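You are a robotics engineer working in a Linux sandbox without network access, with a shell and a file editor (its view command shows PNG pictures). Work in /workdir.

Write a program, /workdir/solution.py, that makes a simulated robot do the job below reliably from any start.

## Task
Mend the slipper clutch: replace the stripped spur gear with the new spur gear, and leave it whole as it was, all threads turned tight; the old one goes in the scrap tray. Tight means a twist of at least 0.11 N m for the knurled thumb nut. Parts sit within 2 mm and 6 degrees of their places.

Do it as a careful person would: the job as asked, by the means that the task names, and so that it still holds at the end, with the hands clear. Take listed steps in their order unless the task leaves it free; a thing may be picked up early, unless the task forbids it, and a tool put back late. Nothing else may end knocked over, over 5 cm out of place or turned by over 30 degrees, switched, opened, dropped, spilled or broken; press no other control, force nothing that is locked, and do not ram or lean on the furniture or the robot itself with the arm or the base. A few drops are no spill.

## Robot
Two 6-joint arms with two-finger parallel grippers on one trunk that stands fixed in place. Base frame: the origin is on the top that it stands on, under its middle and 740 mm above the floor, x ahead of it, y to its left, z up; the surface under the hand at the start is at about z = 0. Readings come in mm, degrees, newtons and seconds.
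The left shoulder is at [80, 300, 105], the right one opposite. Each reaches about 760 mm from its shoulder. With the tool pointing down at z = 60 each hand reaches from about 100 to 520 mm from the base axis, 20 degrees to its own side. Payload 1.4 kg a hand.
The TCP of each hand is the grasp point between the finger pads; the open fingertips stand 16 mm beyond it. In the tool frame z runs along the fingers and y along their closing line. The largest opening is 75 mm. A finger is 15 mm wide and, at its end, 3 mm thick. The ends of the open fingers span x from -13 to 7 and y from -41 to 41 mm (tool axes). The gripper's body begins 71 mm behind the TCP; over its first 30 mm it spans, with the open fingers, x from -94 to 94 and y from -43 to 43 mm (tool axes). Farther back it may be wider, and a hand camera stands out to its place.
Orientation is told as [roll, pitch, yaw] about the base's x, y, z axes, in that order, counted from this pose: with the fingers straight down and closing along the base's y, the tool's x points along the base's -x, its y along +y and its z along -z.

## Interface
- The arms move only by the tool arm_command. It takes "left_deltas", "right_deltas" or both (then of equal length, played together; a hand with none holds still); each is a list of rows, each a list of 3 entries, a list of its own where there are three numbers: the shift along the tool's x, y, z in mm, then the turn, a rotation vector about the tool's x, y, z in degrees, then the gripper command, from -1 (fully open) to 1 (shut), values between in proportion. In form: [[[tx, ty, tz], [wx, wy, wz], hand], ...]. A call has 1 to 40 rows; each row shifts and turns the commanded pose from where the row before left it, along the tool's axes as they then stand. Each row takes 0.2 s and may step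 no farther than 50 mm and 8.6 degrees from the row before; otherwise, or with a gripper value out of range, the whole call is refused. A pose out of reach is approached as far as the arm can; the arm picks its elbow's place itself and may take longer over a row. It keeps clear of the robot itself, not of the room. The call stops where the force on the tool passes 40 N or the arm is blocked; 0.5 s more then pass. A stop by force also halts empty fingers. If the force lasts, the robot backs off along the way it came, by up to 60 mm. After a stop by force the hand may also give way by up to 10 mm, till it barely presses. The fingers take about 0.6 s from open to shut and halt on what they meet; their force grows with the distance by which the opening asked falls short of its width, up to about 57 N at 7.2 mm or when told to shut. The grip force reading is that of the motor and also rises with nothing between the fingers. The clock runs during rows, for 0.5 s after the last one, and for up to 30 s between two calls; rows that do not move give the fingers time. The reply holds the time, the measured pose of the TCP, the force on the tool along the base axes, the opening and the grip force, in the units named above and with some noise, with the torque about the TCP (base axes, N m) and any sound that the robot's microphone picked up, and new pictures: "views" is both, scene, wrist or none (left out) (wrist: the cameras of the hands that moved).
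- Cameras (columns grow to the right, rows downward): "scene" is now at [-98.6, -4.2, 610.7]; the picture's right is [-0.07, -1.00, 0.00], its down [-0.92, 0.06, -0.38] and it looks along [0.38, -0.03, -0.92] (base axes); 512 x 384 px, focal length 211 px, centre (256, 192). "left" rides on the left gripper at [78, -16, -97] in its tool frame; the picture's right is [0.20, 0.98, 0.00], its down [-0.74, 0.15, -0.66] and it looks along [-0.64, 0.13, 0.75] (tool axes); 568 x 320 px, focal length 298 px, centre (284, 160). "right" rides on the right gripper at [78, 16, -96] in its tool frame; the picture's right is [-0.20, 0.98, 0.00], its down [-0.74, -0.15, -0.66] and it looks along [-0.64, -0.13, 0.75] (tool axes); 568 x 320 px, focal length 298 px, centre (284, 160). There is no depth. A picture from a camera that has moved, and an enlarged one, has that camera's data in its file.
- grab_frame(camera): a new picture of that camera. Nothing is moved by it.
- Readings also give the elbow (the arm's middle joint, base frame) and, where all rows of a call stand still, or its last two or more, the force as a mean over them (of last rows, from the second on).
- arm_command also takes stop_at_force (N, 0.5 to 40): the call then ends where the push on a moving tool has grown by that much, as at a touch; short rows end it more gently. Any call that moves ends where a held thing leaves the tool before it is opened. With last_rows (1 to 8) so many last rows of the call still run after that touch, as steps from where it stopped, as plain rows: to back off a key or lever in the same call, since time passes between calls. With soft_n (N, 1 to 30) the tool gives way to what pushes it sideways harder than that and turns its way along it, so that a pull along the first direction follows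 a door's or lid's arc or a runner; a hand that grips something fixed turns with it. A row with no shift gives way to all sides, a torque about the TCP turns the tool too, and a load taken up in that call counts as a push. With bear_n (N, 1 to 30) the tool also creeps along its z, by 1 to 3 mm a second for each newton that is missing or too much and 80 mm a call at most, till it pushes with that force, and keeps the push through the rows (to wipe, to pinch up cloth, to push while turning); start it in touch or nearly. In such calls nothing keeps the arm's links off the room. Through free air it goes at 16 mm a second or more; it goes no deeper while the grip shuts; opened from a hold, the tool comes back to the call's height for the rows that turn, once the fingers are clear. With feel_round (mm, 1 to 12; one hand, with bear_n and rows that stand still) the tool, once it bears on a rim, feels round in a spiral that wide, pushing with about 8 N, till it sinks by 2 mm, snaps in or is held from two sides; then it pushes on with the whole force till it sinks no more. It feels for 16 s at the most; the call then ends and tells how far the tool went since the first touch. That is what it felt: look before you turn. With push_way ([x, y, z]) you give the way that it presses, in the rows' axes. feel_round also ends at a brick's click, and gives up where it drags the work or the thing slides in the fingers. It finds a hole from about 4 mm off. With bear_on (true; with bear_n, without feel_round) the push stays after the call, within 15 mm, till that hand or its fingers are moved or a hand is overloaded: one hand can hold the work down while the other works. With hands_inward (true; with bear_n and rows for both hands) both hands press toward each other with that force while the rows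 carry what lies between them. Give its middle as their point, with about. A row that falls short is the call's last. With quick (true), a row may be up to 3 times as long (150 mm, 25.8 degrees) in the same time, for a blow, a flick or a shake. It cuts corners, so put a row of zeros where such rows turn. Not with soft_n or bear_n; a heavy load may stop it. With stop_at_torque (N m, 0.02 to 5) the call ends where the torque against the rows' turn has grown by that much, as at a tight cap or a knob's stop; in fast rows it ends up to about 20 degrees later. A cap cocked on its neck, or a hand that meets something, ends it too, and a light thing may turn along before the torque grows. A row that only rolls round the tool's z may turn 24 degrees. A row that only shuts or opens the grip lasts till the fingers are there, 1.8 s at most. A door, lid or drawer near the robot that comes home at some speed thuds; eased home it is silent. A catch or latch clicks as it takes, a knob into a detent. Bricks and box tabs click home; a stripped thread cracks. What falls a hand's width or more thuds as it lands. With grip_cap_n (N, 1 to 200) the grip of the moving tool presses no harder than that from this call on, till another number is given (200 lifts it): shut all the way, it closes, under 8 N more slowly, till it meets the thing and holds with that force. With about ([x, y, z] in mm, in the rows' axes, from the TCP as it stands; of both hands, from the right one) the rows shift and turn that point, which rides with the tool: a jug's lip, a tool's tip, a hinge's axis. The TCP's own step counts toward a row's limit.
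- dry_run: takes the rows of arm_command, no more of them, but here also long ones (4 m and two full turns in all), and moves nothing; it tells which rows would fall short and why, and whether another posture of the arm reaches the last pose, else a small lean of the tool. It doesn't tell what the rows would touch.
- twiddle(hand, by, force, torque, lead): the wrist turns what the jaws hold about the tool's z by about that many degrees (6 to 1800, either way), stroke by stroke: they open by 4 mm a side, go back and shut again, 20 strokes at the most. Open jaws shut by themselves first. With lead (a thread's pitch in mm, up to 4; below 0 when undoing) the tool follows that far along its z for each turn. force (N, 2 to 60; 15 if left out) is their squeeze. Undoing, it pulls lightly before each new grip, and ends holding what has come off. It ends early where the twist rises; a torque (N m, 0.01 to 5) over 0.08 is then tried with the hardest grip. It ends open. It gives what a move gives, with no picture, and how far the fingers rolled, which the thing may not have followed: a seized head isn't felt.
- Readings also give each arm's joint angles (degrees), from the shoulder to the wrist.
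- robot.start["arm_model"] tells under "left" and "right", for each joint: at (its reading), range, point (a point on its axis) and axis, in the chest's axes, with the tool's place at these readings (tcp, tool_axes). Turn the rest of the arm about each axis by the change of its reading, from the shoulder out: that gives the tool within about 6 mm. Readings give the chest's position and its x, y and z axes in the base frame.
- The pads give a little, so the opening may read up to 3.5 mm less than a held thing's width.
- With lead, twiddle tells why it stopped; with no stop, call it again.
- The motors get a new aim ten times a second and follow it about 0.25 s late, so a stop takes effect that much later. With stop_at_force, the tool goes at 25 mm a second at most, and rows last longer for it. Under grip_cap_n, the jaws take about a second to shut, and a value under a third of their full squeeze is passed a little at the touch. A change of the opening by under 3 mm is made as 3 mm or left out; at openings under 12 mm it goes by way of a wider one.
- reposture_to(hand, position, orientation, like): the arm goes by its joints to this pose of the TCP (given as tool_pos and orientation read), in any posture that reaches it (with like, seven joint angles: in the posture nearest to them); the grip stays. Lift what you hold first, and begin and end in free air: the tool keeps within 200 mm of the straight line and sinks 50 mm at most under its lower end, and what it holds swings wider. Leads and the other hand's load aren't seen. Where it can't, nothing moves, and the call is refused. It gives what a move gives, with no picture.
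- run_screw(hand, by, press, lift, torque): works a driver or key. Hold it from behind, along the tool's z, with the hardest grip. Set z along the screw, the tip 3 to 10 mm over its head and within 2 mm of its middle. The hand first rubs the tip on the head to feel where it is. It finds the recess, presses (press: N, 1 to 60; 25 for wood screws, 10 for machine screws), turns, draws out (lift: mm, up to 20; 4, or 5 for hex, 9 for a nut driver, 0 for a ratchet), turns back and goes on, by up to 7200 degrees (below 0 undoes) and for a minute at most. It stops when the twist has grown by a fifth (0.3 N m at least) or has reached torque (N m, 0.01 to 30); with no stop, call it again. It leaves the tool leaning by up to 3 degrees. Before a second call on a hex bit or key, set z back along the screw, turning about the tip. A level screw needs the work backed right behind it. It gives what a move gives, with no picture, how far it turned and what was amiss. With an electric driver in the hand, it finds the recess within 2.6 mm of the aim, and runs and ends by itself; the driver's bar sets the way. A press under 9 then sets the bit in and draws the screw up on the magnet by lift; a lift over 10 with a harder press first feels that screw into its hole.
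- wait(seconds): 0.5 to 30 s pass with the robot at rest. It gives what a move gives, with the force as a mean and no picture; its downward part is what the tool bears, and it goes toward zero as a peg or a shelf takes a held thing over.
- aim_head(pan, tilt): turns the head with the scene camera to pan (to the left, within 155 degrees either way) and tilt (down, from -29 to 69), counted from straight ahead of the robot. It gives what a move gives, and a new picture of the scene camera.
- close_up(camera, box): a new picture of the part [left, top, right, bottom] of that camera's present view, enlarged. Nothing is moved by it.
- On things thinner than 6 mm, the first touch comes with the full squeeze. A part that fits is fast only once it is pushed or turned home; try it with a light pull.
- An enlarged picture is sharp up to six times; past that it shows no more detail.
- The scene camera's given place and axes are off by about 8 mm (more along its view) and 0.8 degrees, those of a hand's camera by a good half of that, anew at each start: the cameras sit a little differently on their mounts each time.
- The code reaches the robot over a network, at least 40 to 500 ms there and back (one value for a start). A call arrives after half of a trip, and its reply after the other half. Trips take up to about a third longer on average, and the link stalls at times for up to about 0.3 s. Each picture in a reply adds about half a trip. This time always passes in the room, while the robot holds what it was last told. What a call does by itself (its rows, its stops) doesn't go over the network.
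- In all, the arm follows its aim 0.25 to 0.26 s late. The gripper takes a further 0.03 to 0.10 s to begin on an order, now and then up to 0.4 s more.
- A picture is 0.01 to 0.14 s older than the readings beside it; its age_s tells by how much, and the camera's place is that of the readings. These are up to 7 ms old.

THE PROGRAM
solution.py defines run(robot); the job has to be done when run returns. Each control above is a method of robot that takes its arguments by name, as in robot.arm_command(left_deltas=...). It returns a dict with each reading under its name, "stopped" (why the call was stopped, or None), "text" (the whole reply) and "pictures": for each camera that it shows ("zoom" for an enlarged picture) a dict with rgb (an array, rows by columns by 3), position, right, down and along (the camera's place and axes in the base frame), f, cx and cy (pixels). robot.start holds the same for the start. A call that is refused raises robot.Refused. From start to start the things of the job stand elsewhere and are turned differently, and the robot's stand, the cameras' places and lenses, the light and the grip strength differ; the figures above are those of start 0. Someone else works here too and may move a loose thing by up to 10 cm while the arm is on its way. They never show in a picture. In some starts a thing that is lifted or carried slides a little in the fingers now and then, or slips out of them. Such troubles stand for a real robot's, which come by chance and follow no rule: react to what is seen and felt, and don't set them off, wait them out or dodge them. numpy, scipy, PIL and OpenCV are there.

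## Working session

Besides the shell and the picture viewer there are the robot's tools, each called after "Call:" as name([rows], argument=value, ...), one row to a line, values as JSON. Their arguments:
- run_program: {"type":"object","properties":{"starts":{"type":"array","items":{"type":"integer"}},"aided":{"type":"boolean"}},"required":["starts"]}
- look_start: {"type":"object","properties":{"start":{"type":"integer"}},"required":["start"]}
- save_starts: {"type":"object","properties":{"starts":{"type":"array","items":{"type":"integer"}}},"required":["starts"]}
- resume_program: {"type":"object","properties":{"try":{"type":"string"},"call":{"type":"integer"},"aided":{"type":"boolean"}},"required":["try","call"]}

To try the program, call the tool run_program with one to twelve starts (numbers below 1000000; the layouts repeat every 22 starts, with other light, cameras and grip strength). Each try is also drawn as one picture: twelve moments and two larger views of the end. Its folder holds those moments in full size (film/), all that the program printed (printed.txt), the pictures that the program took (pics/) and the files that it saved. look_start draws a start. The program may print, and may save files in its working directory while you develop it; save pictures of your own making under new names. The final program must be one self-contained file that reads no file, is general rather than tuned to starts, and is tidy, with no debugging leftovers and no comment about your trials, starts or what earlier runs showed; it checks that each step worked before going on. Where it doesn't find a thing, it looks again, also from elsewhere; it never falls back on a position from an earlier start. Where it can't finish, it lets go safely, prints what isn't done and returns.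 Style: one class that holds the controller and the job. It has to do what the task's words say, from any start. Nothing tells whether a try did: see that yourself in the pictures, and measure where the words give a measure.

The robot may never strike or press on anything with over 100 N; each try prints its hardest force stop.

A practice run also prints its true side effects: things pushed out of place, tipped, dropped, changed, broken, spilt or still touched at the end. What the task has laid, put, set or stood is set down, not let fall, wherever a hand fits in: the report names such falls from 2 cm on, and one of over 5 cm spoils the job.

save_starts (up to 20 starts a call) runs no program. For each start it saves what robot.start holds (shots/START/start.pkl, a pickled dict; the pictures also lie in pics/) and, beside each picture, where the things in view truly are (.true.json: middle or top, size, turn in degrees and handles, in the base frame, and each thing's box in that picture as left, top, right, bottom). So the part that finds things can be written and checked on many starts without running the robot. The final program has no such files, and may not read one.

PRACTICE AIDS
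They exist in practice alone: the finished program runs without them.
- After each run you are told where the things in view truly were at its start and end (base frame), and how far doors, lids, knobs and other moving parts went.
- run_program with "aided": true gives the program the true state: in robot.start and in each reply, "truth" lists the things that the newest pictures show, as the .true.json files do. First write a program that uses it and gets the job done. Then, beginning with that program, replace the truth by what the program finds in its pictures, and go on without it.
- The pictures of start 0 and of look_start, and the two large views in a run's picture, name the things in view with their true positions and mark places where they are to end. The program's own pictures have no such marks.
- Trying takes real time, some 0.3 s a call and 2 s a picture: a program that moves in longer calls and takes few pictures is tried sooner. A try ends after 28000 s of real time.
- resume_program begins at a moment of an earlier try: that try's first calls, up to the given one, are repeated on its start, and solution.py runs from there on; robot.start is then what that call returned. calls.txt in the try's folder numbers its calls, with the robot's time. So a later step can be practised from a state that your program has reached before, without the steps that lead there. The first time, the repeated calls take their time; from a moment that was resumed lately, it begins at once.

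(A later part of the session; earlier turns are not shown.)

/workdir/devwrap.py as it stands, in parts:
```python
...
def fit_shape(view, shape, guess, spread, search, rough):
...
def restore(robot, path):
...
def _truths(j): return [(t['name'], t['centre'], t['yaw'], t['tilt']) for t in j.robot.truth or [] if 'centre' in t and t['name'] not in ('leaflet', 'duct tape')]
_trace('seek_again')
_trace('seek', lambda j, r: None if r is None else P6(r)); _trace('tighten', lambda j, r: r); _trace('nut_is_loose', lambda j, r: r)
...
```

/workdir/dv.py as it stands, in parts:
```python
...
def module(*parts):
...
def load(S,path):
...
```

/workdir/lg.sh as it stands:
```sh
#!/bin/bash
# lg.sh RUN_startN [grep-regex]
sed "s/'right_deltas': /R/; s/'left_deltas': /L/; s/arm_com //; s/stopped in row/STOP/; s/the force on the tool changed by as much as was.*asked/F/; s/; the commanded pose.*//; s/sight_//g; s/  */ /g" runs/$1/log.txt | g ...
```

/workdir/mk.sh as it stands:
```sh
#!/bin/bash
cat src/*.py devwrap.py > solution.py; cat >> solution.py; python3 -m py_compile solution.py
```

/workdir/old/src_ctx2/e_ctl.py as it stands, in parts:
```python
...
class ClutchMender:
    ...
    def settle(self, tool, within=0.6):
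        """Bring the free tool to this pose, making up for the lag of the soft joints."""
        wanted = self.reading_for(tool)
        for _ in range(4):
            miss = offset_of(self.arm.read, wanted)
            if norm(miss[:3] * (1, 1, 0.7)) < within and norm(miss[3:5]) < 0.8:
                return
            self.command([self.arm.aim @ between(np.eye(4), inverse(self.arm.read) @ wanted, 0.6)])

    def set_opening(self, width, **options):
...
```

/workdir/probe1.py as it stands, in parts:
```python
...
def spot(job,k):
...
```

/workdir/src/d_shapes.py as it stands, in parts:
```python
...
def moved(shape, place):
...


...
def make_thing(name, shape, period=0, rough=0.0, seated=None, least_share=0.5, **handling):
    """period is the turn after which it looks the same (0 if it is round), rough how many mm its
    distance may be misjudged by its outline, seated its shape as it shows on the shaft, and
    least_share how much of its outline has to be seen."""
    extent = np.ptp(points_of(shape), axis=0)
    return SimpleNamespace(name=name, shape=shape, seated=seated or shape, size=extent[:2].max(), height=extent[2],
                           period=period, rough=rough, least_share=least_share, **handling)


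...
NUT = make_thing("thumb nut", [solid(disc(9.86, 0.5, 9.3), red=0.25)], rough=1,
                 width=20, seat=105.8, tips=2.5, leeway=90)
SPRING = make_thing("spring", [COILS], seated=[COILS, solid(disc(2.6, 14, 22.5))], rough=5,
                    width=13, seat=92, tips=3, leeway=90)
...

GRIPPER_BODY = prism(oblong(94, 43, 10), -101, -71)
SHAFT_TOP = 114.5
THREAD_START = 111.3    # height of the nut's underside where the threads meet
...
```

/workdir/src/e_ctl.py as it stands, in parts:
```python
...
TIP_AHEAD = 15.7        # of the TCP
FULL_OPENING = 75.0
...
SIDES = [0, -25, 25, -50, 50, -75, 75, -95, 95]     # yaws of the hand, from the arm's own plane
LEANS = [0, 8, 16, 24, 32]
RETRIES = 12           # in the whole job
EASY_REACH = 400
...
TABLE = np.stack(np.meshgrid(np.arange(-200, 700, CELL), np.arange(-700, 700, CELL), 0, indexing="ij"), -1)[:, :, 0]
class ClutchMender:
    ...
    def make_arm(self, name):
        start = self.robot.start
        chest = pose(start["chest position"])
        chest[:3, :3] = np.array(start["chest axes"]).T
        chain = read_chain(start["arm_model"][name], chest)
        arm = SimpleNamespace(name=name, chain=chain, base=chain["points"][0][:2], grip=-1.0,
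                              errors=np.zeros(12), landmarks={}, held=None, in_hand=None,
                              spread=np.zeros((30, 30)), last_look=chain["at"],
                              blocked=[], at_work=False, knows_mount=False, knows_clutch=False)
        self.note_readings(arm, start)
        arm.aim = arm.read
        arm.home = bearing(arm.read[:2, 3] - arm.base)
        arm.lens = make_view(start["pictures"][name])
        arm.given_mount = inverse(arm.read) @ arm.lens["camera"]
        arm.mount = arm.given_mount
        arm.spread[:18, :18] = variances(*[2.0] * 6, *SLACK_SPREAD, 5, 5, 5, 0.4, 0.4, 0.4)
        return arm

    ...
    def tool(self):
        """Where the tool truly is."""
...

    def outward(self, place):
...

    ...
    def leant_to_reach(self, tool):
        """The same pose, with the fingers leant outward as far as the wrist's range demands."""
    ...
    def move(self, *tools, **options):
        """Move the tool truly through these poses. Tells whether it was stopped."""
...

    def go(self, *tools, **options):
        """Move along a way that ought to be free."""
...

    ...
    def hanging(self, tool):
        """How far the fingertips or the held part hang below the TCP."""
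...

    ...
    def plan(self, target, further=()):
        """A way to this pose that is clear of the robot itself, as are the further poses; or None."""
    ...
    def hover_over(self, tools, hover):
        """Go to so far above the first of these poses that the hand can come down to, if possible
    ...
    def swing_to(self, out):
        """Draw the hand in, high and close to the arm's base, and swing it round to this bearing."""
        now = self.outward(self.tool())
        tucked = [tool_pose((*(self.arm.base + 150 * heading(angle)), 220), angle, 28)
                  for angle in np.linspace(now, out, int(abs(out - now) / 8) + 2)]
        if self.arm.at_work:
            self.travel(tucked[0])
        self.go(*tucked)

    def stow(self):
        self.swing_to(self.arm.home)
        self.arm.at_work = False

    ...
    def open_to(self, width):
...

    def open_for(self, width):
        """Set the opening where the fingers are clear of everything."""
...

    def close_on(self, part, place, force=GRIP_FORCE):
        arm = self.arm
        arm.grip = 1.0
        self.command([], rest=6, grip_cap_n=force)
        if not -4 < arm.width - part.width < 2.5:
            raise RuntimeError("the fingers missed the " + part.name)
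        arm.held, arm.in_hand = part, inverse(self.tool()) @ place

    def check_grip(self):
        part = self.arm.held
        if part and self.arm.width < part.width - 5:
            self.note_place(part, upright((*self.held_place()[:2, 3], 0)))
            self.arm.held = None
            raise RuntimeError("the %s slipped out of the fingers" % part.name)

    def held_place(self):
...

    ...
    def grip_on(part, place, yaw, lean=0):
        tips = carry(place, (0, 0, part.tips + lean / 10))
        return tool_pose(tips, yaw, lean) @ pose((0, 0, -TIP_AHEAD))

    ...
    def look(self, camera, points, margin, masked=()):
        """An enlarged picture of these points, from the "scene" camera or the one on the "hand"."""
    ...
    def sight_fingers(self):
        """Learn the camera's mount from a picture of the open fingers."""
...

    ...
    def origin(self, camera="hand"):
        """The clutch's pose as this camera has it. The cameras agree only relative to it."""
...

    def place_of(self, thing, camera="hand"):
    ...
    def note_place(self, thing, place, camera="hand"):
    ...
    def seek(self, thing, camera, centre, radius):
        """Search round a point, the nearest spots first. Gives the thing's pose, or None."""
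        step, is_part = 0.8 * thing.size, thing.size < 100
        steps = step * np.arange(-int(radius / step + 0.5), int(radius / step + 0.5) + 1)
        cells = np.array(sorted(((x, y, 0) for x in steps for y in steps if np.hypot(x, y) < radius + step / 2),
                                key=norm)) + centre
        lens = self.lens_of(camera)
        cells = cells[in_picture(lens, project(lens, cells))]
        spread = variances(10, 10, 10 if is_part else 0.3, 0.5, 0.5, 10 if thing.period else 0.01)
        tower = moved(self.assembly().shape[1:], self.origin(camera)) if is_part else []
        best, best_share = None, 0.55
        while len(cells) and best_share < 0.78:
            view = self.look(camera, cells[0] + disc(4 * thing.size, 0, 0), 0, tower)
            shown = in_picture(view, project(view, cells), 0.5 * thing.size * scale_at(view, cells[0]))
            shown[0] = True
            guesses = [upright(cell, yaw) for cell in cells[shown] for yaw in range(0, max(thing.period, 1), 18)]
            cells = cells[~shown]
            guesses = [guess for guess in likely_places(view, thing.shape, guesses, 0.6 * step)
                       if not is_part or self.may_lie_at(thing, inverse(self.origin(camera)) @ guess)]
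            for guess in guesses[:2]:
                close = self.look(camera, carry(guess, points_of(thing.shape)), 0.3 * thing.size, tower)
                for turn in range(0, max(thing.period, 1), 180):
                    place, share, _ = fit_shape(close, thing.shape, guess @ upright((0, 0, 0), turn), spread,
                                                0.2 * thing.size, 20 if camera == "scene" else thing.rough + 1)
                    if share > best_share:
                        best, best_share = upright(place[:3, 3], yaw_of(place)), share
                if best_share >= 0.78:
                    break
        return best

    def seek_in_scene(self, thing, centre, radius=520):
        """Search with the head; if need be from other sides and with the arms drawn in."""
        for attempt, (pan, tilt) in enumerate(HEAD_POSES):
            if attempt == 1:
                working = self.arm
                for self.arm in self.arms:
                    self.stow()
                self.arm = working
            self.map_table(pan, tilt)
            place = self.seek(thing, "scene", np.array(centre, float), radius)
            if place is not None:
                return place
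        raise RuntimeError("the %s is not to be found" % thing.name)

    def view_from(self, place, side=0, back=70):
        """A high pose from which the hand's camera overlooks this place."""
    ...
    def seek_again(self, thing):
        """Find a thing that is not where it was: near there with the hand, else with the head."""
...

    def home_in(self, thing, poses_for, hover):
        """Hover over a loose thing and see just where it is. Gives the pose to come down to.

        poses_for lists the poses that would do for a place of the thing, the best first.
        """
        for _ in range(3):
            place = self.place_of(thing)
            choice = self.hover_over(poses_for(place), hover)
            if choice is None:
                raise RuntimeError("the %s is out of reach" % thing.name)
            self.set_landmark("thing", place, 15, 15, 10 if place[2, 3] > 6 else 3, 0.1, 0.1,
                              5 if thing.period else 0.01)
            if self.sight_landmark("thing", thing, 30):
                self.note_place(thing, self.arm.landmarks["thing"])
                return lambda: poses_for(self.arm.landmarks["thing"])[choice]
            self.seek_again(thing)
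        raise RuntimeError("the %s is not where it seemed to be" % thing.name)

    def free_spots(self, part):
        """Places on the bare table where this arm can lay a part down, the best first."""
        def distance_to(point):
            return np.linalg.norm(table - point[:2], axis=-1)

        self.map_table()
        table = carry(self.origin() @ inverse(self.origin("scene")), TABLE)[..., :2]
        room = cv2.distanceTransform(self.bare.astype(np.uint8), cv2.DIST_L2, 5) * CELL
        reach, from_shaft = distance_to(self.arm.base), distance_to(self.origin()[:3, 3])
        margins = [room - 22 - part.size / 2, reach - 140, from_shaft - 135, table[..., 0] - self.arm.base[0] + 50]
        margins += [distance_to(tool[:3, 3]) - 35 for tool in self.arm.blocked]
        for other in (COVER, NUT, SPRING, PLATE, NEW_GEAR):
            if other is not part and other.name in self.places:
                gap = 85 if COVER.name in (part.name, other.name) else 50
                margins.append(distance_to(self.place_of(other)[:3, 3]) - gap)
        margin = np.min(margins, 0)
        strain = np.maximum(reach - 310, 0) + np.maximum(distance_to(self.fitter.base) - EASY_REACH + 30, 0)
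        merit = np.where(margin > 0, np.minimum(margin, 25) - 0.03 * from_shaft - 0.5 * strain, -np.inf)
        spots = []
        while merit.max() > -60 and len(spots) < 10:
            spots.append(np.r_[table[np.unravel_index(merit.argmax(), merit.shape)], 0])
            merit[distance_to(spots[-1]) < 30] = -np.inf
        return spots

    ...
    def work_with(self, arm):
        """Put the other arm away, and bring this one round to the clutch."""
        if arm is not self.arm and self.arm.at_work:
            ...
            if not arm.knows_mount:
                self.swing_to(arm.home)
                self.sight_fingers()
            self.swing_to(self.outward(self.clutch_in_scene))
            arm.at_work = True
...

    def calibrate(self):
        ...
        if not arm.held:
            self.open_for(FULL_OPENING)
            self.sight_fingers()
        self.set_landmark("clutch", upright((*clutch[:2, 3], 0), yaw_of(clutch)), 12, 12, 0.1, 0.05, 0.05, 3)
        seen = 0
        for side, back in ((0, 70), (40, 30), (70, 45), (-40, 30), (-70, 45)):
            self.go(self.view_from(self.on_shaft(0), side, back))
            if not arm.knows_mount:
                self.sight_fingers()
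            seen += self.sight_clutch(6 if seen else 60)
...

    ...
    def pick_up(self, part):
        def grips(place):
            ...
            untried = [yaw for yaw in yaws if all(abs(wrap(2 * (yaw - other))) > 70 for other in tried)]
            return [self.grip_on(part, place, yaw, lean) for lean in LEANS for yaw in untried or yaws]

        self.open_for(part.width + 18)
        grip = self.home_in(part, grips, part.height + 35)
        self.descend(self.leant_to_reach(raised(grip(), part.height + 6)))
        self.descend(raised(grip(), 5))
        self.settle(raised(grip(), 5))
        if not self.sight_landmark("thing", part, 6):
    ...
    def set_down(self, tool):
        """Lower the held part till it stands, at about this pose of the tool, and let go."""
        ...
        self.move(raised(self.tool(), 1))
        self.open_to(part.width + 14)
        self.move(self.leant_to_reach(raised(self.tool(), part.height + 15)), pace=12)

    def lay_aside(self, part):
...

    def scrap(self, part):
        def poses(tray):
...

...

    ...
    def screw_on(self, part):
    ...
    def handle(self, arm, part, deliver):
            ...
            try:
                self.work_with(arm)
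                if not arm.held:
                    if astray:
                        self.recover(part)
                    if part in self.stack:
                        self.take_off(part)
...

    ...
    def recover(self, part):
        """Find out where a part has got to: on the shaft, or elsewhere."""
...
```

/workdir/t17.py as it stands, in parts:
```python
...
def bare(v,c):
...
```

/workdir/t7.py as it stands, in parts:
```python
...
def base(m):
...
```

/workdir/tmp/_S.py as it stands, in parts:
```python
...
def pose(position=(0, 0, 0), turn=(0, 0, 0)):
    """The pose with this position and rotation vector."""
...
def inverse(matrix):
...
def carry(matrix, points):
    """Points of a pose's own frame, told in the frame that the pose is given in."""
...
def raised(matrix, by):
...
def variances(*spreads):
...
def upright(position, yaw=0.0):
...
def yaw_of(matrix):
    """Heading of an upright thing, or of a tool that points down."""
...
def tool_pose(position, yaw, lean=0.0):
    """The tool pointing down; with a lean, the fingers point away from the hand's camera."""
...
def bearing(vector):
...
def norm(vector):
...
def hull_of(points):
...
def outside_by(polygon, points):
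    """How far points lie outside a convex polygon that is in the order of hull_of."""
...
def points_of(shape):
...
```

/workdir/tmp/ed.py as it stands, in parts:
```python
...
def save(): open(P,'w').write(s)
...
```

View /workdir/tmp/a.png

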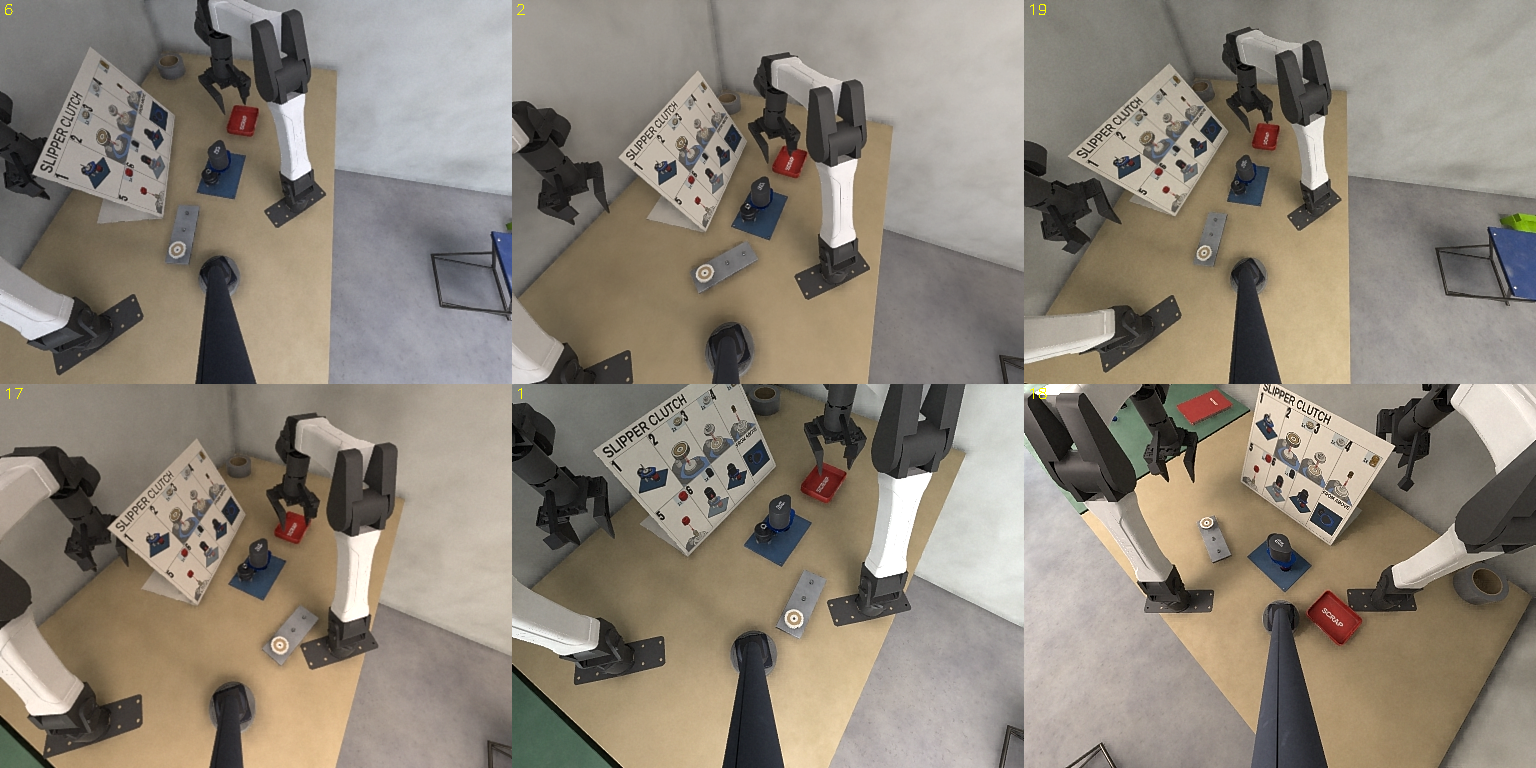

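```bash
cd /workdir && mkdir -p old/src_028 && cp src/*.py old/src_028/
cat > tmp/e1.py <<'E'
import sys; sys.path.insert(0,'/workdir/tmp'); from ed import *
load('/workdir/src/d_shapes.py')
rep('''period=period, rough=rough, least_share=least_share, **handling)
''','''period=period, rough=rough, least_share=least_share, toppled=None, **handling)


def on_its_side(part):
    """A part as it lies when it has toppled, with its axis along x."""
    lying = pose((-points_of(part.shape)[:, 2].mean(), 0, part.width / 2), (0, 90, 0))
    return make_thing(part.name, moved(part.shape, lying), period=180, rough=part.rough, width=part.width, tips=1.2)


def postures_of(thing):
    """The forms in which a thing may lie at a place, each with the turns to try it at."""
    turns = [(thing, turn) for turn in range(0, max(thing.period, 1), 180)]
    turns += [(thing.toppled, turn) for turn in range(0, 180, 30) if thing.toppled]
    return [(form, upright((0, 0, 0), turn)) for form, turn in turns]
''')
rep('''
GRIPPER_BODY =''','''NUT.toppled, SPRING.toppled = on_its_side(NUT), on_its_side(SPRING)

GRIPPER_BODY =''')
save()
load('/workdir/src/e_ctl.py')
rep('''LEANS = [0, 8, 16, 24, 32]
''','''LEANS = [0, 8, 16, 24, 32]
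''')
rep('''blocked=[], at_work=False, knows_mount=False''','''blocked=[], at_start=True, at_work=False, knows_mount=False''')
rep('''        arm.home = bearing(arm.read[:2, 3] - arm.base)
''','')
rep('''        now = self.outward(self.tool())
        tucked =''','''        if self.arm.at_start:
            self.leave_start()
        now = self.outward(self.tool())
        tucked =''')
rep('''    def stow(self):
        self.swing_to(self.arm.home)
''','''    def leave_start(self):
        """Make the hand slim and back it out sideways, as it may begin behind something."""
        self.arm.at_start = False
        self.open_to(15)
        self.go(pose((-60, 50 * np.sign(self.arm.base[1]), 0)) @ self.tool())

    def stow(self):
        self.swing_to(0)
''')
rep('''                self.swing_to(arm.home)
                self.sight_fingers()
''','''                self.stow()
                self.open_to(FULL_OPENING)
                self.sight_fingers()
''')
rep("part.tips + lean / 10","part.tips + abs(lean) / 10")
rep('''        spread = variances(10, 10, 10 if is_part else 0.3, 0.5, 0.5, 10 if thing.period else 0.01)
''','')
rep('''                for turn in range(0, max(thing.period, 1), 180):
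                    place, share, _ = fit_shape(close, thing.shape, guess @ upright((0, 0, 0), turn), spread,
''','''                for form, turn in postures_of(thing):
                    spread = variances(10, 10, 10 if is_part else 0.3, 0.5, 0.5, 10 if form.period else 0.01)
                    place, share, _ = fit_shape(close, form.shape, guess @ turn, spread,
''')
rep('''    def home_in(self''','''    def lies_toppled(self, part):
        """Look at a loose part from several sides, and note its place. Tells whether it has toppled."""
        last, views, fits = self.place_of(part), [], []
        for side in (-55, 0, 55):
            path = self.plan(self.view_from(last, side, 40))
            if path is not None:
                self.go(*path)
                views.append(self.look("hand", carry(last, points_of(part.shape)), 25))
        for form, turn in postures_of(part):
            place, total = last @ turn, 0.0
            for view in views:
                spread = variances(8, 8, 2, 0.5, 0.5, 10 if form.period else 0.01)
                seen, share, _ = fit_shape(view, form.shape, place, spread, 16, part.rough)
                place, total = seen if share > 0.5 else place, total + share
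            fits.append((total, form, place))
        _, form, place = max(fits, key=lambda fit: fit[0])
        self.note_place(part, upright(place[:3, 3], yaw_of(place)))
        return form is not part

    def home_in(self''')
rep('''    def free_spots(self, part):''','''    def room_to_lean(self, tool):
        """Whether the table is bare under the low side of a leaning hand."""
        hand = carry(self.origin("scene") @ inverse(self.origin()) @ tool, np.vstack([(0, 0, TIP_AHEAD), GRIPPER_BODY]))
        low = hand[hand[:, 2] < 65, :2]
        if len(low) < 3:
            return True
        under = (outside_by(hull_of(low), TABLE[..., :2]) < 8) & (np.linalg.norm(TABLE - hand[0], axis=-1) > 30)
        return self.bare[under].mean() > 0.95

    def free_spots(self, part):''')
rep('''            return [self.grip_on(part, place, yaw, lean) for lean in LEANS for yaw in untried or yaws]

        self.open_for''','''            return [self.grip_on(part, place, yaw, lean) for lean in LEANS for yaw in untried or yaws]

        self.grasp(part, grips)

    def grasp(self, part, grips):
        """Take a loose part by the first of its grips that can be reached."""
        self.open_for''')
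rep('''    def scrap(self, part):''','''    def stand_up(self, toppled):
        """Take a toppled part with the hand leant one way, and set it down with it leant the other way."""
        def grip(place, flip, lean):
            return self.grip_on(toppled, place, yaw_of(place) + flip, lean)

        spots = [upright(spot, bearing(spot[:2] - self.arm.base)) for spot in self.free_spots(toppled)]
        ways = [(flip, lean) for lean in (-LEANS[-1], LEANS[-1], 0) for flip in (0, 180)
                if self.room_to_lean(grip(self.place_of(toppled), flip, lean))]
        self.grasp(toppled, lambda place: [grip(place, *way) for way in ways])
        lean = -LEANS[-1] if self.tool()[2, 0] < -0.2 else LEANS[-1]
        tools = [grip(spot, side, lean) for spot in [self.held_place(), *spots][1:] for side in SIDES]
        tools = [raised(tool, self.hanging(tool) - tool[2, 3]) for tool in tools if self.room_to_lean(tool)]
        choice = self.hover_over(tools, 25)
        if choice is None:
            raise RuntimeError("there is no room to stand the %s up" % toppled.name)
        self.set_down(tools[choice])

    def scrap(self, part):'''.replace("[self.held_place(), *spots][1:]","spots"))
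rep('''            if other is not part and other.name in self.places:''','''            if other.name != part.name and other.name in self.places:''')
rep('''                self.work_with(arm)
                if not arm.held:
''','''                self.work_with(arm)
                if arm.held and arm.held is not part:
                    self.lay_aside(arm.held)
                if not arm.held:
''')
rep('''        self.open_for(FULL_OPENING)
        self.seek_again(part)
''','''        self.open_for(FULL_OPENING)
        self.seek_again(part)
        if part.toppled and self.lies_toppled(part):
            self.stand_up(part.toppled)
            self.open_for(FULL_OPENING)
            if self.lies_toppled(part):
                raise RuntimeError("the %s still lies on its side" % part.name)
''')
save()
E
python3 tmp/e1.py && python3 - <<'E'
import dv,numpy as np
m=dv.module(); print(m.tool_pose((0,0,0),0,32)[:3,:3].round(2))
E
sed -i "s/^_trace('seek_again')/_trace('seek_again'); _trace('stand_up'); _trace('lies_toppled', lambda j, r: r)/" devwrap.py
cat > tmp/r1.py <<'E'
def run(robot):
    job = restore(robot, '/workdir/runs/028_start45/ck_153_recover.pkl')
    for a in job.arms: a.at_start = not a.at_work
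    job.retries = 2
    job.recover(NUT)
    job.pick_up(NUT); job.screw_on(NUT); job.stow()
    print('calls', _N[0])
E
./mk.sh < tmp/r1.py
```

```text
[[-0.85  0.    0.53]
 [ 0.    1.    0.  ]
 [-0.53  0.   -0.85]]
```

Call:
resume_program(try="runs/028_start45", call=153, aided=true)

```text
start 45: the program crashed; ended at 331 s after 42 calls; force stops 0; side effects: none; picture: runs/029_start45/film.png
truly, at the start (base frame, mm): new spur gear middle [60.0, -106.0, 24.0], turned -39.0 degrees; gear cover middle [320.0, -136.0, 92.0], turned -45.0 degrees; scrap tray top [467.0, -311.0, 4.0], turned -45.0 degrees; scrap tray middle [467.0, -311.0, 13.0], turned -45.0 degrees; leaflet middle [509.0, 35.0, 133.0], turned -48.0 degrees; peg block middle [101.0, -139.0, 13.0], turned -39.0 degrees
truly, at the end (base frame, mm): new spur gear middle [60.0, -106.0, 24.0], turned -39.0 degrees; slipper plate middle [315.0, -131.0, 86.0], turned -45.0 degrees; knurled thumb nut middle [181.0, -239.0, 10.0], turned -45.0 degrees; gear cover middle [264.0, -275.0, 29.0], turned 6.0 degrees; stripped spur gear middle [315.0, -131.0, 76.0], turned -45.0 degrees; scrap tray top [467.0, -311.0, 4.0], turned -45.0 degrees; peg block middle [101.0, -139.0, 13.0], turned -39.0 degrees; scrap tray middle [467.0, -311.0, 13.0], turned -45.0 degrees; leaflet middle [509.0, 35.0, 133.0], turned -48.0 degrees
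Traceback (most recent call last):
  File "solution.py", line 1594, in run
    job.recover(NUT)
    ~~~~~~~~~~~^^^^^
  File "solution.py", line 1577, in g
    try: r = f(self, *a, **k)
             ~^^^^^^^^^^^^^^^
  File "solution.py", line 1462, in recover
    self.stand_up(part.toppled)
    ~~~~~~~~~~~~~^^^^^^^^^^^^^^
  File "solution.py", line 1577, in g
    try: r = f(self, *a, **k)
             ~^^^^^^^^^^^^^^^
  File "solution.py", line 1201, in stand_up
    self.grasp(toppled, lambda place: [grip(place, *way) for way in ways])
    ~~~~~~~~~~^^^^^^^^^^^^^^^^^^^^^^^^^^^^^^^^^^^^^^^^^^^^^^^^^^^^^^^^^^^^
  File "solution.py", line 1154, in grasp
    grip = self.home_in(part, grips, part.height + 35)
  File "solution.py", line 1058, in home_in
    raise RuntimeError("the %s is out of reach" % thing.name)
RuntimeError: the thumb nut is out of reach
```

```bash
cd /workdir && W=210 ./lg.sh 029_start45 | tail -62; ls runs/029_start45 | grep map
```

```text
[159 309s] f025 seek<seek_again share 0.00 moved [0. 0. 0. 0. 0. 0.] at [ 348.3 -155.4 0. -0. ]
[159 309s] f026 seek<seek_again share 0.00 moved [0. 0. 0. 0. 0. 0.] at [ 348.3 -155.4 0. 30. ]
[159 309s] f027 seek<seek_again share 0.00 moved [0. 0. 0. 0. 0. 0.] at [ 348.3 -155.4 0. 60. ]
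[159 309s] f028 seek<seek_again share 0.00 moved [0. 0. 0. 0. 0. 0.] at [ 348.3 -155.4 0. 90. ]
[159 309s] f029 seek<seek_again share 0.00 moved [0. 0. 0. 0. 0. 0.] at [ 348.3 -155.4 0. 120. ]
[159 309s] f030 seek<seek_again share 0.00 moved [0. 0. 0. 0. 0. 0.] at [ 348.3 -155.4 0. 150. ]
[164 309s] f031 seek<seek_again share 0.45 moved [ 1.44 -2.24 -1.07 -0. -0. 0. ] at [ 173.4 -241.4 -1.1 0. ]
[164 309s] f032 seek<seek_again share 0.12 moved [-0.86 -1.06 -0.28 0. -0. -0.41] at [ 171.1 -240.3 -0.3 -0.4]
[164 309s] f033 seek<seek_again share 0.50 moved [ 2.56 -2.41 1.37 0. -0. 11.36] at [ 175.4 -240. 1.4 41.4]
[164 309s] f034 seek<seek_again share 0.52 moved [ 2.23 0.38 0.51 -0. 0.01 -11.14] at [ 172.8 -237.1 0.5 48.9]
[164 309s] f035 seek<seek_again share 0.25 moved [-1.96 -0.76 4.06 0. -0.01 -1.5 ] at [ 172.7 -241.2 4.1 88.5]
[164 309s] f036 seek<seek_again share 0.61 moved [-4.52 -0.48 -3.06 0. 0.02 9.9 ] at [ 174.7 -242.9 -3.1 129.9]
[164 309s] f037 seek<seek_again share 0.42 moved [ 2.1 0.75 -2.08 -0. 0.01 -6.53] at [ 169.8 -238.8 -2.1 143.5]
[172 309s] <<< seek [ 174.66 -242.89 -3.06 0. 0. 129.9 ]
[172 309s] >>> lies_toppled thumb nut
[173 309s] dry_run {R9} ['every row is in reach']
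[174 316s] {R13} [143.3, -216.2, 151.7] [6.6, -0.4, -27.8] F [-0.3, 0.2, -0.5] T [0.0, 0.02, 0.01] w 75.0 0.1 
[176 316s] dry_run {R9} ['every row is in reach']
[177 320s] {R13} [196.7, -226.1, 150.2] [2.5, -1.6, 27.2] F [-1.3, -0.6, -0.1] T [-0.01, 0.02, -0.01] w 75.0 0.1 
[179 320s] dry_run {R9} ['every row is in reach']
[180 324s] {R13} [173.4, -272.6, 149.1] [-3.7, -4.4, 82.1] F [0.0, -0.2, -1.2] T [-0.03, -0.01, 0.02] w 75.0 0.0 
[181 324s] f038 lies_toppled<recover share 0.24 moved [-2.15 0.18 -0.06 -0. 0. 0. ] at [ 175.9 -244.7 -3.1 129.9]
[181 324s] f039 lies_toppled<recover share 0.32 moved [ 1.68 -1.71 1.13 -0. -0.09 -0. ] at [ 174.9 -240.5 -1.9 129.9]
[181 324s] f040 lies_toppled<recover share 0.41 moved [ 5.85 -6.26 0.15 -0. 0. -0. ] at [ 175.7 -234.4 -2.9 129.9]
[181 324s] f041 lies_toppled<recover share 0.27 moved [-1.15 0.68 -0.11 -0. 0.03 5.75] at [ 174.9 -244.2 -3.2 135.7]
[181 324s] f042 lies_toppled<recover share 0.32 moved [-2.25 -1.18 0.15 -0. -0.01 3.24] at [ 177. -243.9 -2.9 133.1]
[181 324s] f043 lies_toppled<recover share 0.33 moved [ 0.59 -7.33 0.36 0.01 0.03 1.68] at [ 179.9 -237.7 -2.7 131.6]
[181 324s] f044 lies_toppled<recover share 0.20 moved [ -0.36 0.98 -0.06 0. 0. -11.65] at [ 174.7 -243.9 -3.1 148.3]
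[181 324s] f045 lies_toppled<recover share 0.30 moved [ -2.6 0.04 0.02 0. 0.01 -25.82] at [ 177.1 -243.8 -3. 134.1]
[181 324s] f046 lies_toppled<recover share 0.24 moved [ -3.54 -7.1 0.18 0.01 -0.02 -14.18] at [ 180.4 -237.4 -2.9 145.7]
[181 324s] f047 lies_toppled<recover share 0.19 moved [-1.61 -2.07 0.11 -0. -0.01 10.2 ] at [ 175.9 -240.6 -3. -159.9]
[181 324s] f048 lies_toppled<recover share 0.17 moved [-2.98 -4.14 0.18 0. -0.04 10.82] at [ 176.9 -238.3 -2.9 -159.3]
[181 324s] f049 lies_toppled<recover share 1.00 moved [-1.86 -4.71 4.09 0. -0.32 35.09] at [ 175.6 -238. 1. -135. ]
[181 324s] f050 lies_toppled<recover share 0.65 moved [-3.16 -1.49 -0.06 0. 0.03 6.33] at [ 176.1 -239.7 -3.1 -133.8]
[181 324s] f051 lies_toppled<recover share 0.66 moved [ 0.95 -1.3 4.52 -0. -0.15 -1.61] at [ 174.5 -239.5 1.4 -135.4]
[181 324s] f052 lies_toppled<recover share 1.00 moved [-0.87 0.19 1.62 0. -0.43 0.78] at [ 175.2 -239.1 3. -134.6]
[181 324s] f053 lies_toppled<recover share 0.65 moved [ -3.51 0.31 -0.12 0.01 0.07 -22.68] at [ 176.2 -239.7 -3.2 -132.8]
[181 324s] f054 lies_toppled<recover share 0.66 moved [ 0.95 -1.32 4.51 -0. -0.14 -2.59] at [ 174.5 -239.5 1.3 -135.4]
[181 324s] f055 lies_toppled<recover share 1.00 moved [-0.88 0.18 1.67 0. -0.43 0.77] at [ 175.2 -239.1 3. -134.6]
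[181 324s] f056 lies_toppled<recover share 0.17 moved [-4.13 3.71 0.29 0. 0.05 -8.98] at [ 177.6 -238.2 -2.8 -89.1]
[181 324s] f057 lies_toppled<recover share 0.08 moved [-6.01 0.27 -0. 0. 0.01 -0.1 ] at [ 173.9 -236.9 -3.1 -80.2]
[181 324s] f058 lies_toppled<recover share 0.35 moved [-6.16 2.46 0.94 -0. -0.02 -7.93] at [ 176. -236.4 -2.1 -88. ]
[181 324s] <<< lies_toppled True
[181 324s] >>> stand_up thumb nut
[181 324s] >>> map_table
[182 326s] aim_hea {'pan': 0, 'tilt': 62} [173.5, -272.5, 149.1] [-3.7, -4.4, 82.1] F [0.2, -1.4, -0.7] T [0.06, -0.03, -0.02] w 75.0 0.2 
[182 326s] <<< map_table True
[183 329s] {R4} [173.1, -272.6, 149.2] [-3.8, -4.3, 82.3] F [-0.5, 0.7, 0.4] T [-0.03, -0.04, 0.0] w 38.0 0.2 
[184 329s] dry_run {R14} ["right hand would fall short: row 9, 12, 13, 14 (row 9: the arm would meet the robot's body; short by 3.0 mm and 0.0 degrees; no clear posture reaches the last pose from here; it does 
[185 329s] dry_run {R15} ["right hand would fall short: row 10, 11, 13, 14, 15 (row 10: the arm would meet the robot's body; short by 3.0 mm and 0.0 degrees; no clear posture reaches the last pose from here; it
[186 329s] dry_run {R14} ["right hand would fall short: row 9, 12, 13, 14 (row 9: the arm would meet the robot's body; short by 3.0 mm and 0.0 degrees; no clear posture reaches the last pose from here; it does 
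[187 329s] dry_run {R14} ["right hand would fall short: row 9, 12, 13, 14 (row 9: the arm would meet the robot's body; short by 3.0 mm and 0.0 degrees; no clear posture reaches the last pose from here; it does 
[188 329s] dry_run {R15} ["right hand would fall short: row 10, 11, 13, 14, 15 (row 10: the arm would meet the robot's body; short by 3.0 mm and 0.0 degrees; no clear posture reaches the last pose from here; it
[189 329s] dry_run {R14} ["right hand would fall short: row 9, 12, 13, 14 (row 9: the arm would meet the robot's body; short by 3.0 mm and 0.0 degrees; no clear posture reaches the last pose from here; it does 
[190 329s] dry_run {R14} ["right hand would fall short: row 9, 11, 13, 14 (row 9: the arm would meet the robot's body; short by 3.0 mm and 0.0 degrees; no clear posture reaches the last pose from here; it does 
[191 329s] dry_run {R15} ["right hand would fall short: row 10, 11, 12, 13, 14, 15 (row 10: the arm would meet the robot's body; short by 3.0 mm and 0.0 degrees; no clear posture reaches the last pose from here
[192 329s] dry_run {R14} ["right hand would fall short: row 9, 11, 13, 14 (row 9: the arm would meet the robot's body; short by 3.0 mm and 0.0 degrees; no clear posture reaches the last pose from here; it does 
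[193 329s] dry_run {R14} ["right hand would fall short: row 9, 11, 13, 14 (row 9: the arm would meet the robot's body; short by 3.0 mm and 0.0 degrees; no clear posture reaches the last pose from here; it does 
[194 329s] dry_run {R15} ["right hand would fall short: row 10, 11, 12, 13, 14, 15 (row 10: the arm would meet the robot's body; short by 3.0 mm and 0.0 degrees; no clear posture reaches the last pose from here
[195 329s] dry_run {R14} ["right hand would fall short: row 9, 11, 13, 14 (row 9: the arm would meet the robot's body; short by 3.0 mm and 0.0 degrees; no clear posture reaches the last pose from here; it does 
[195 329s] !!! stand_up the thumb nut is out of reach
[195 329s] !!! recover the thumb nut is out of reach
map182.png
```

```bash
cd /workdir && cat > tmp/e2.py <<'E'
import sys; sys.path.insert(0,'/workdir/tmp'); from ed import *
load('/workdir/src/e_ctl.py')
rep('''        if not -4 < arm.width - part.width < 2.5:
            raise RuntimeError("the fingers missed the " + part.name)
        arm.held, arm.in_hand = part, inverse(self.tool()) @ place
''','''        if not min(part.width, part.length) - 4 < arm.width < part.width + 2.5:
            raise RuntimeError("the fingers missed the " + part.name)
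        arm.held, arm.in_hand, arm.held_width = part, inverse(self.tool()) @ place, arm.width
''')
rep('''self.arm.width < part.width - 5:''','''self.arm.width < self.arm.held_width - 4:''')
rep('''held=None, in_hand=None,''','''held=None, in_hand=None, held_width=0.0,''')
rep('''        self.open_to(part.width + 14)
        self.move(self.leant_to_reach(raised(self.tool(), part.height + 15))''','''        self.open_to(self.arm.width + 15)
        self.move(self.leant_to_reach(raised(self.tool(), part.height + 15))''')
rep('''        ways = [(flip, lean) for lean in (-LEANS[-1], LEANS[-1], 0) for flip in (0, 180)
                if self.room_to_lean(grip(self.place_of(toppled), flip, lean))]
''','''        ways = [(turn, lean) for lean in (-LEANS[-1], LEANS[-1]) for turn in (0, 180)
                if self.room_to_lean(grip(self.place_of(toppled), turn, lean))]
        ways += [(turn, 0) for turn in (0, 180, 90, 270)]
''')
rep('''        """Take a toppled part with the hand leant one way, and set it down with it leant the other way."""
        def grip(place, flip, lean):
            return self.grip_on(toppled, place, yaw_of(place) + flip, lean)
''','''        """Take a toppled part with the hand leant one way, and set it down with it leant the other way.

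        Where the hand cannot lean, this only brings the part to a better place for the next try.
        """
        def grip(place, turn, lean):
            return self.grip_on(toppled, place, yaw_of(place) + turn, lean)
''')
rep('''        if len(low) < 3:
            return True
''','')
rep('''        if part.toppled and self.lies_toppled(part):
            self.stand_up(part.toppled)
            self.open_for(FULL_OPENING)
            if self.lies_toppled(part):
                raise RuntimeError("the %s still lies on its side" % part.name)
''','''        for _ in range(4):
            if not (part.toppled and self.lies_toppled(part)):
                return
            self.stand_up(part.toppled)
        raise RuntimeError("the %s will not stand up" % part.name)
''')
rep('''        last, views, fits = self.place_of(part), [], []
''','''        last, views, fits = self.place_of(part), [], []
        self.open_for(FULL_OPENING)
''')
save()
load('/workdir/src/d_shapes.py')
rep('''size=extent[:2].max(), height=extent[2],
                           period=period,''','''size=extent[:2].max(), length=extent[0],
                           height=extent[2], period=period,''')
save()
E
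python3 tmp/e2.py; sed -i 's/for a in job.arms: a.at_start = not a.at_work/for a in job.arms: a.at_start = not a.at_work; a.held_width = 0/' tmp/r1.py; ./mk.sh < tmp/r1.py
```

```text
(no output)
```

Call:
resume_program(try="runs/028_start45", call=153, aided=true)

```text
start 45: the program ran to its end; ended at 689 s after 227 calls; force stops 0; side effects: none; picture: runs/030_start45/film.png
truly, at the start (base frame, mm): new spur gear middle [60.0, -106.0, 24.0], turned -39.0 degrees; gear cover middle [320.0, -136.0, 92.0], turned -45.0 degrees; scrap tray top [467.0, -311.0, 4.0], turned -45.0 degrees; scrap tray middle [467.0, -311.0, 13.0], turned -45.0 degrees; leaflet middle [509.0, 35.0, 133.0], turned -48.0 degrees; peg block middle [101.0, -139.0, 13.0], turned -39.0 degrees
truly, at the end (base frame, mm): new spur gear middle [60.0, -106.0, 24.0], turned -39.0 degrees; slipper plate middle [315.0, -131.0, 86.0], turned -45.0 degrees; slipper spring middle [315.0, -131.0, 99.0], turned -45.0 degrees; knurled thumb nut middle [315.0, -131.0, 111.0], turned 120.0 degrees; gear cover middle [264.0, -275.0, 29.0], turned 6.0 degrees; stripped spur gear middle [315.0, -131.0, 76.0], turned -45.0 degrees; scrap tray top [467.0, -311.0, 4.0], turned -45.0 degrees; peg block middle [101.0, -139.0, 13.0], turned -39.0 degrees; scrap tray middle [467.0, -311.0, 13.0], turned -45.0 degrees; leaflet middle [509.0, 35.0, 133.0], turned -48.0 degrees
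calls 380
```

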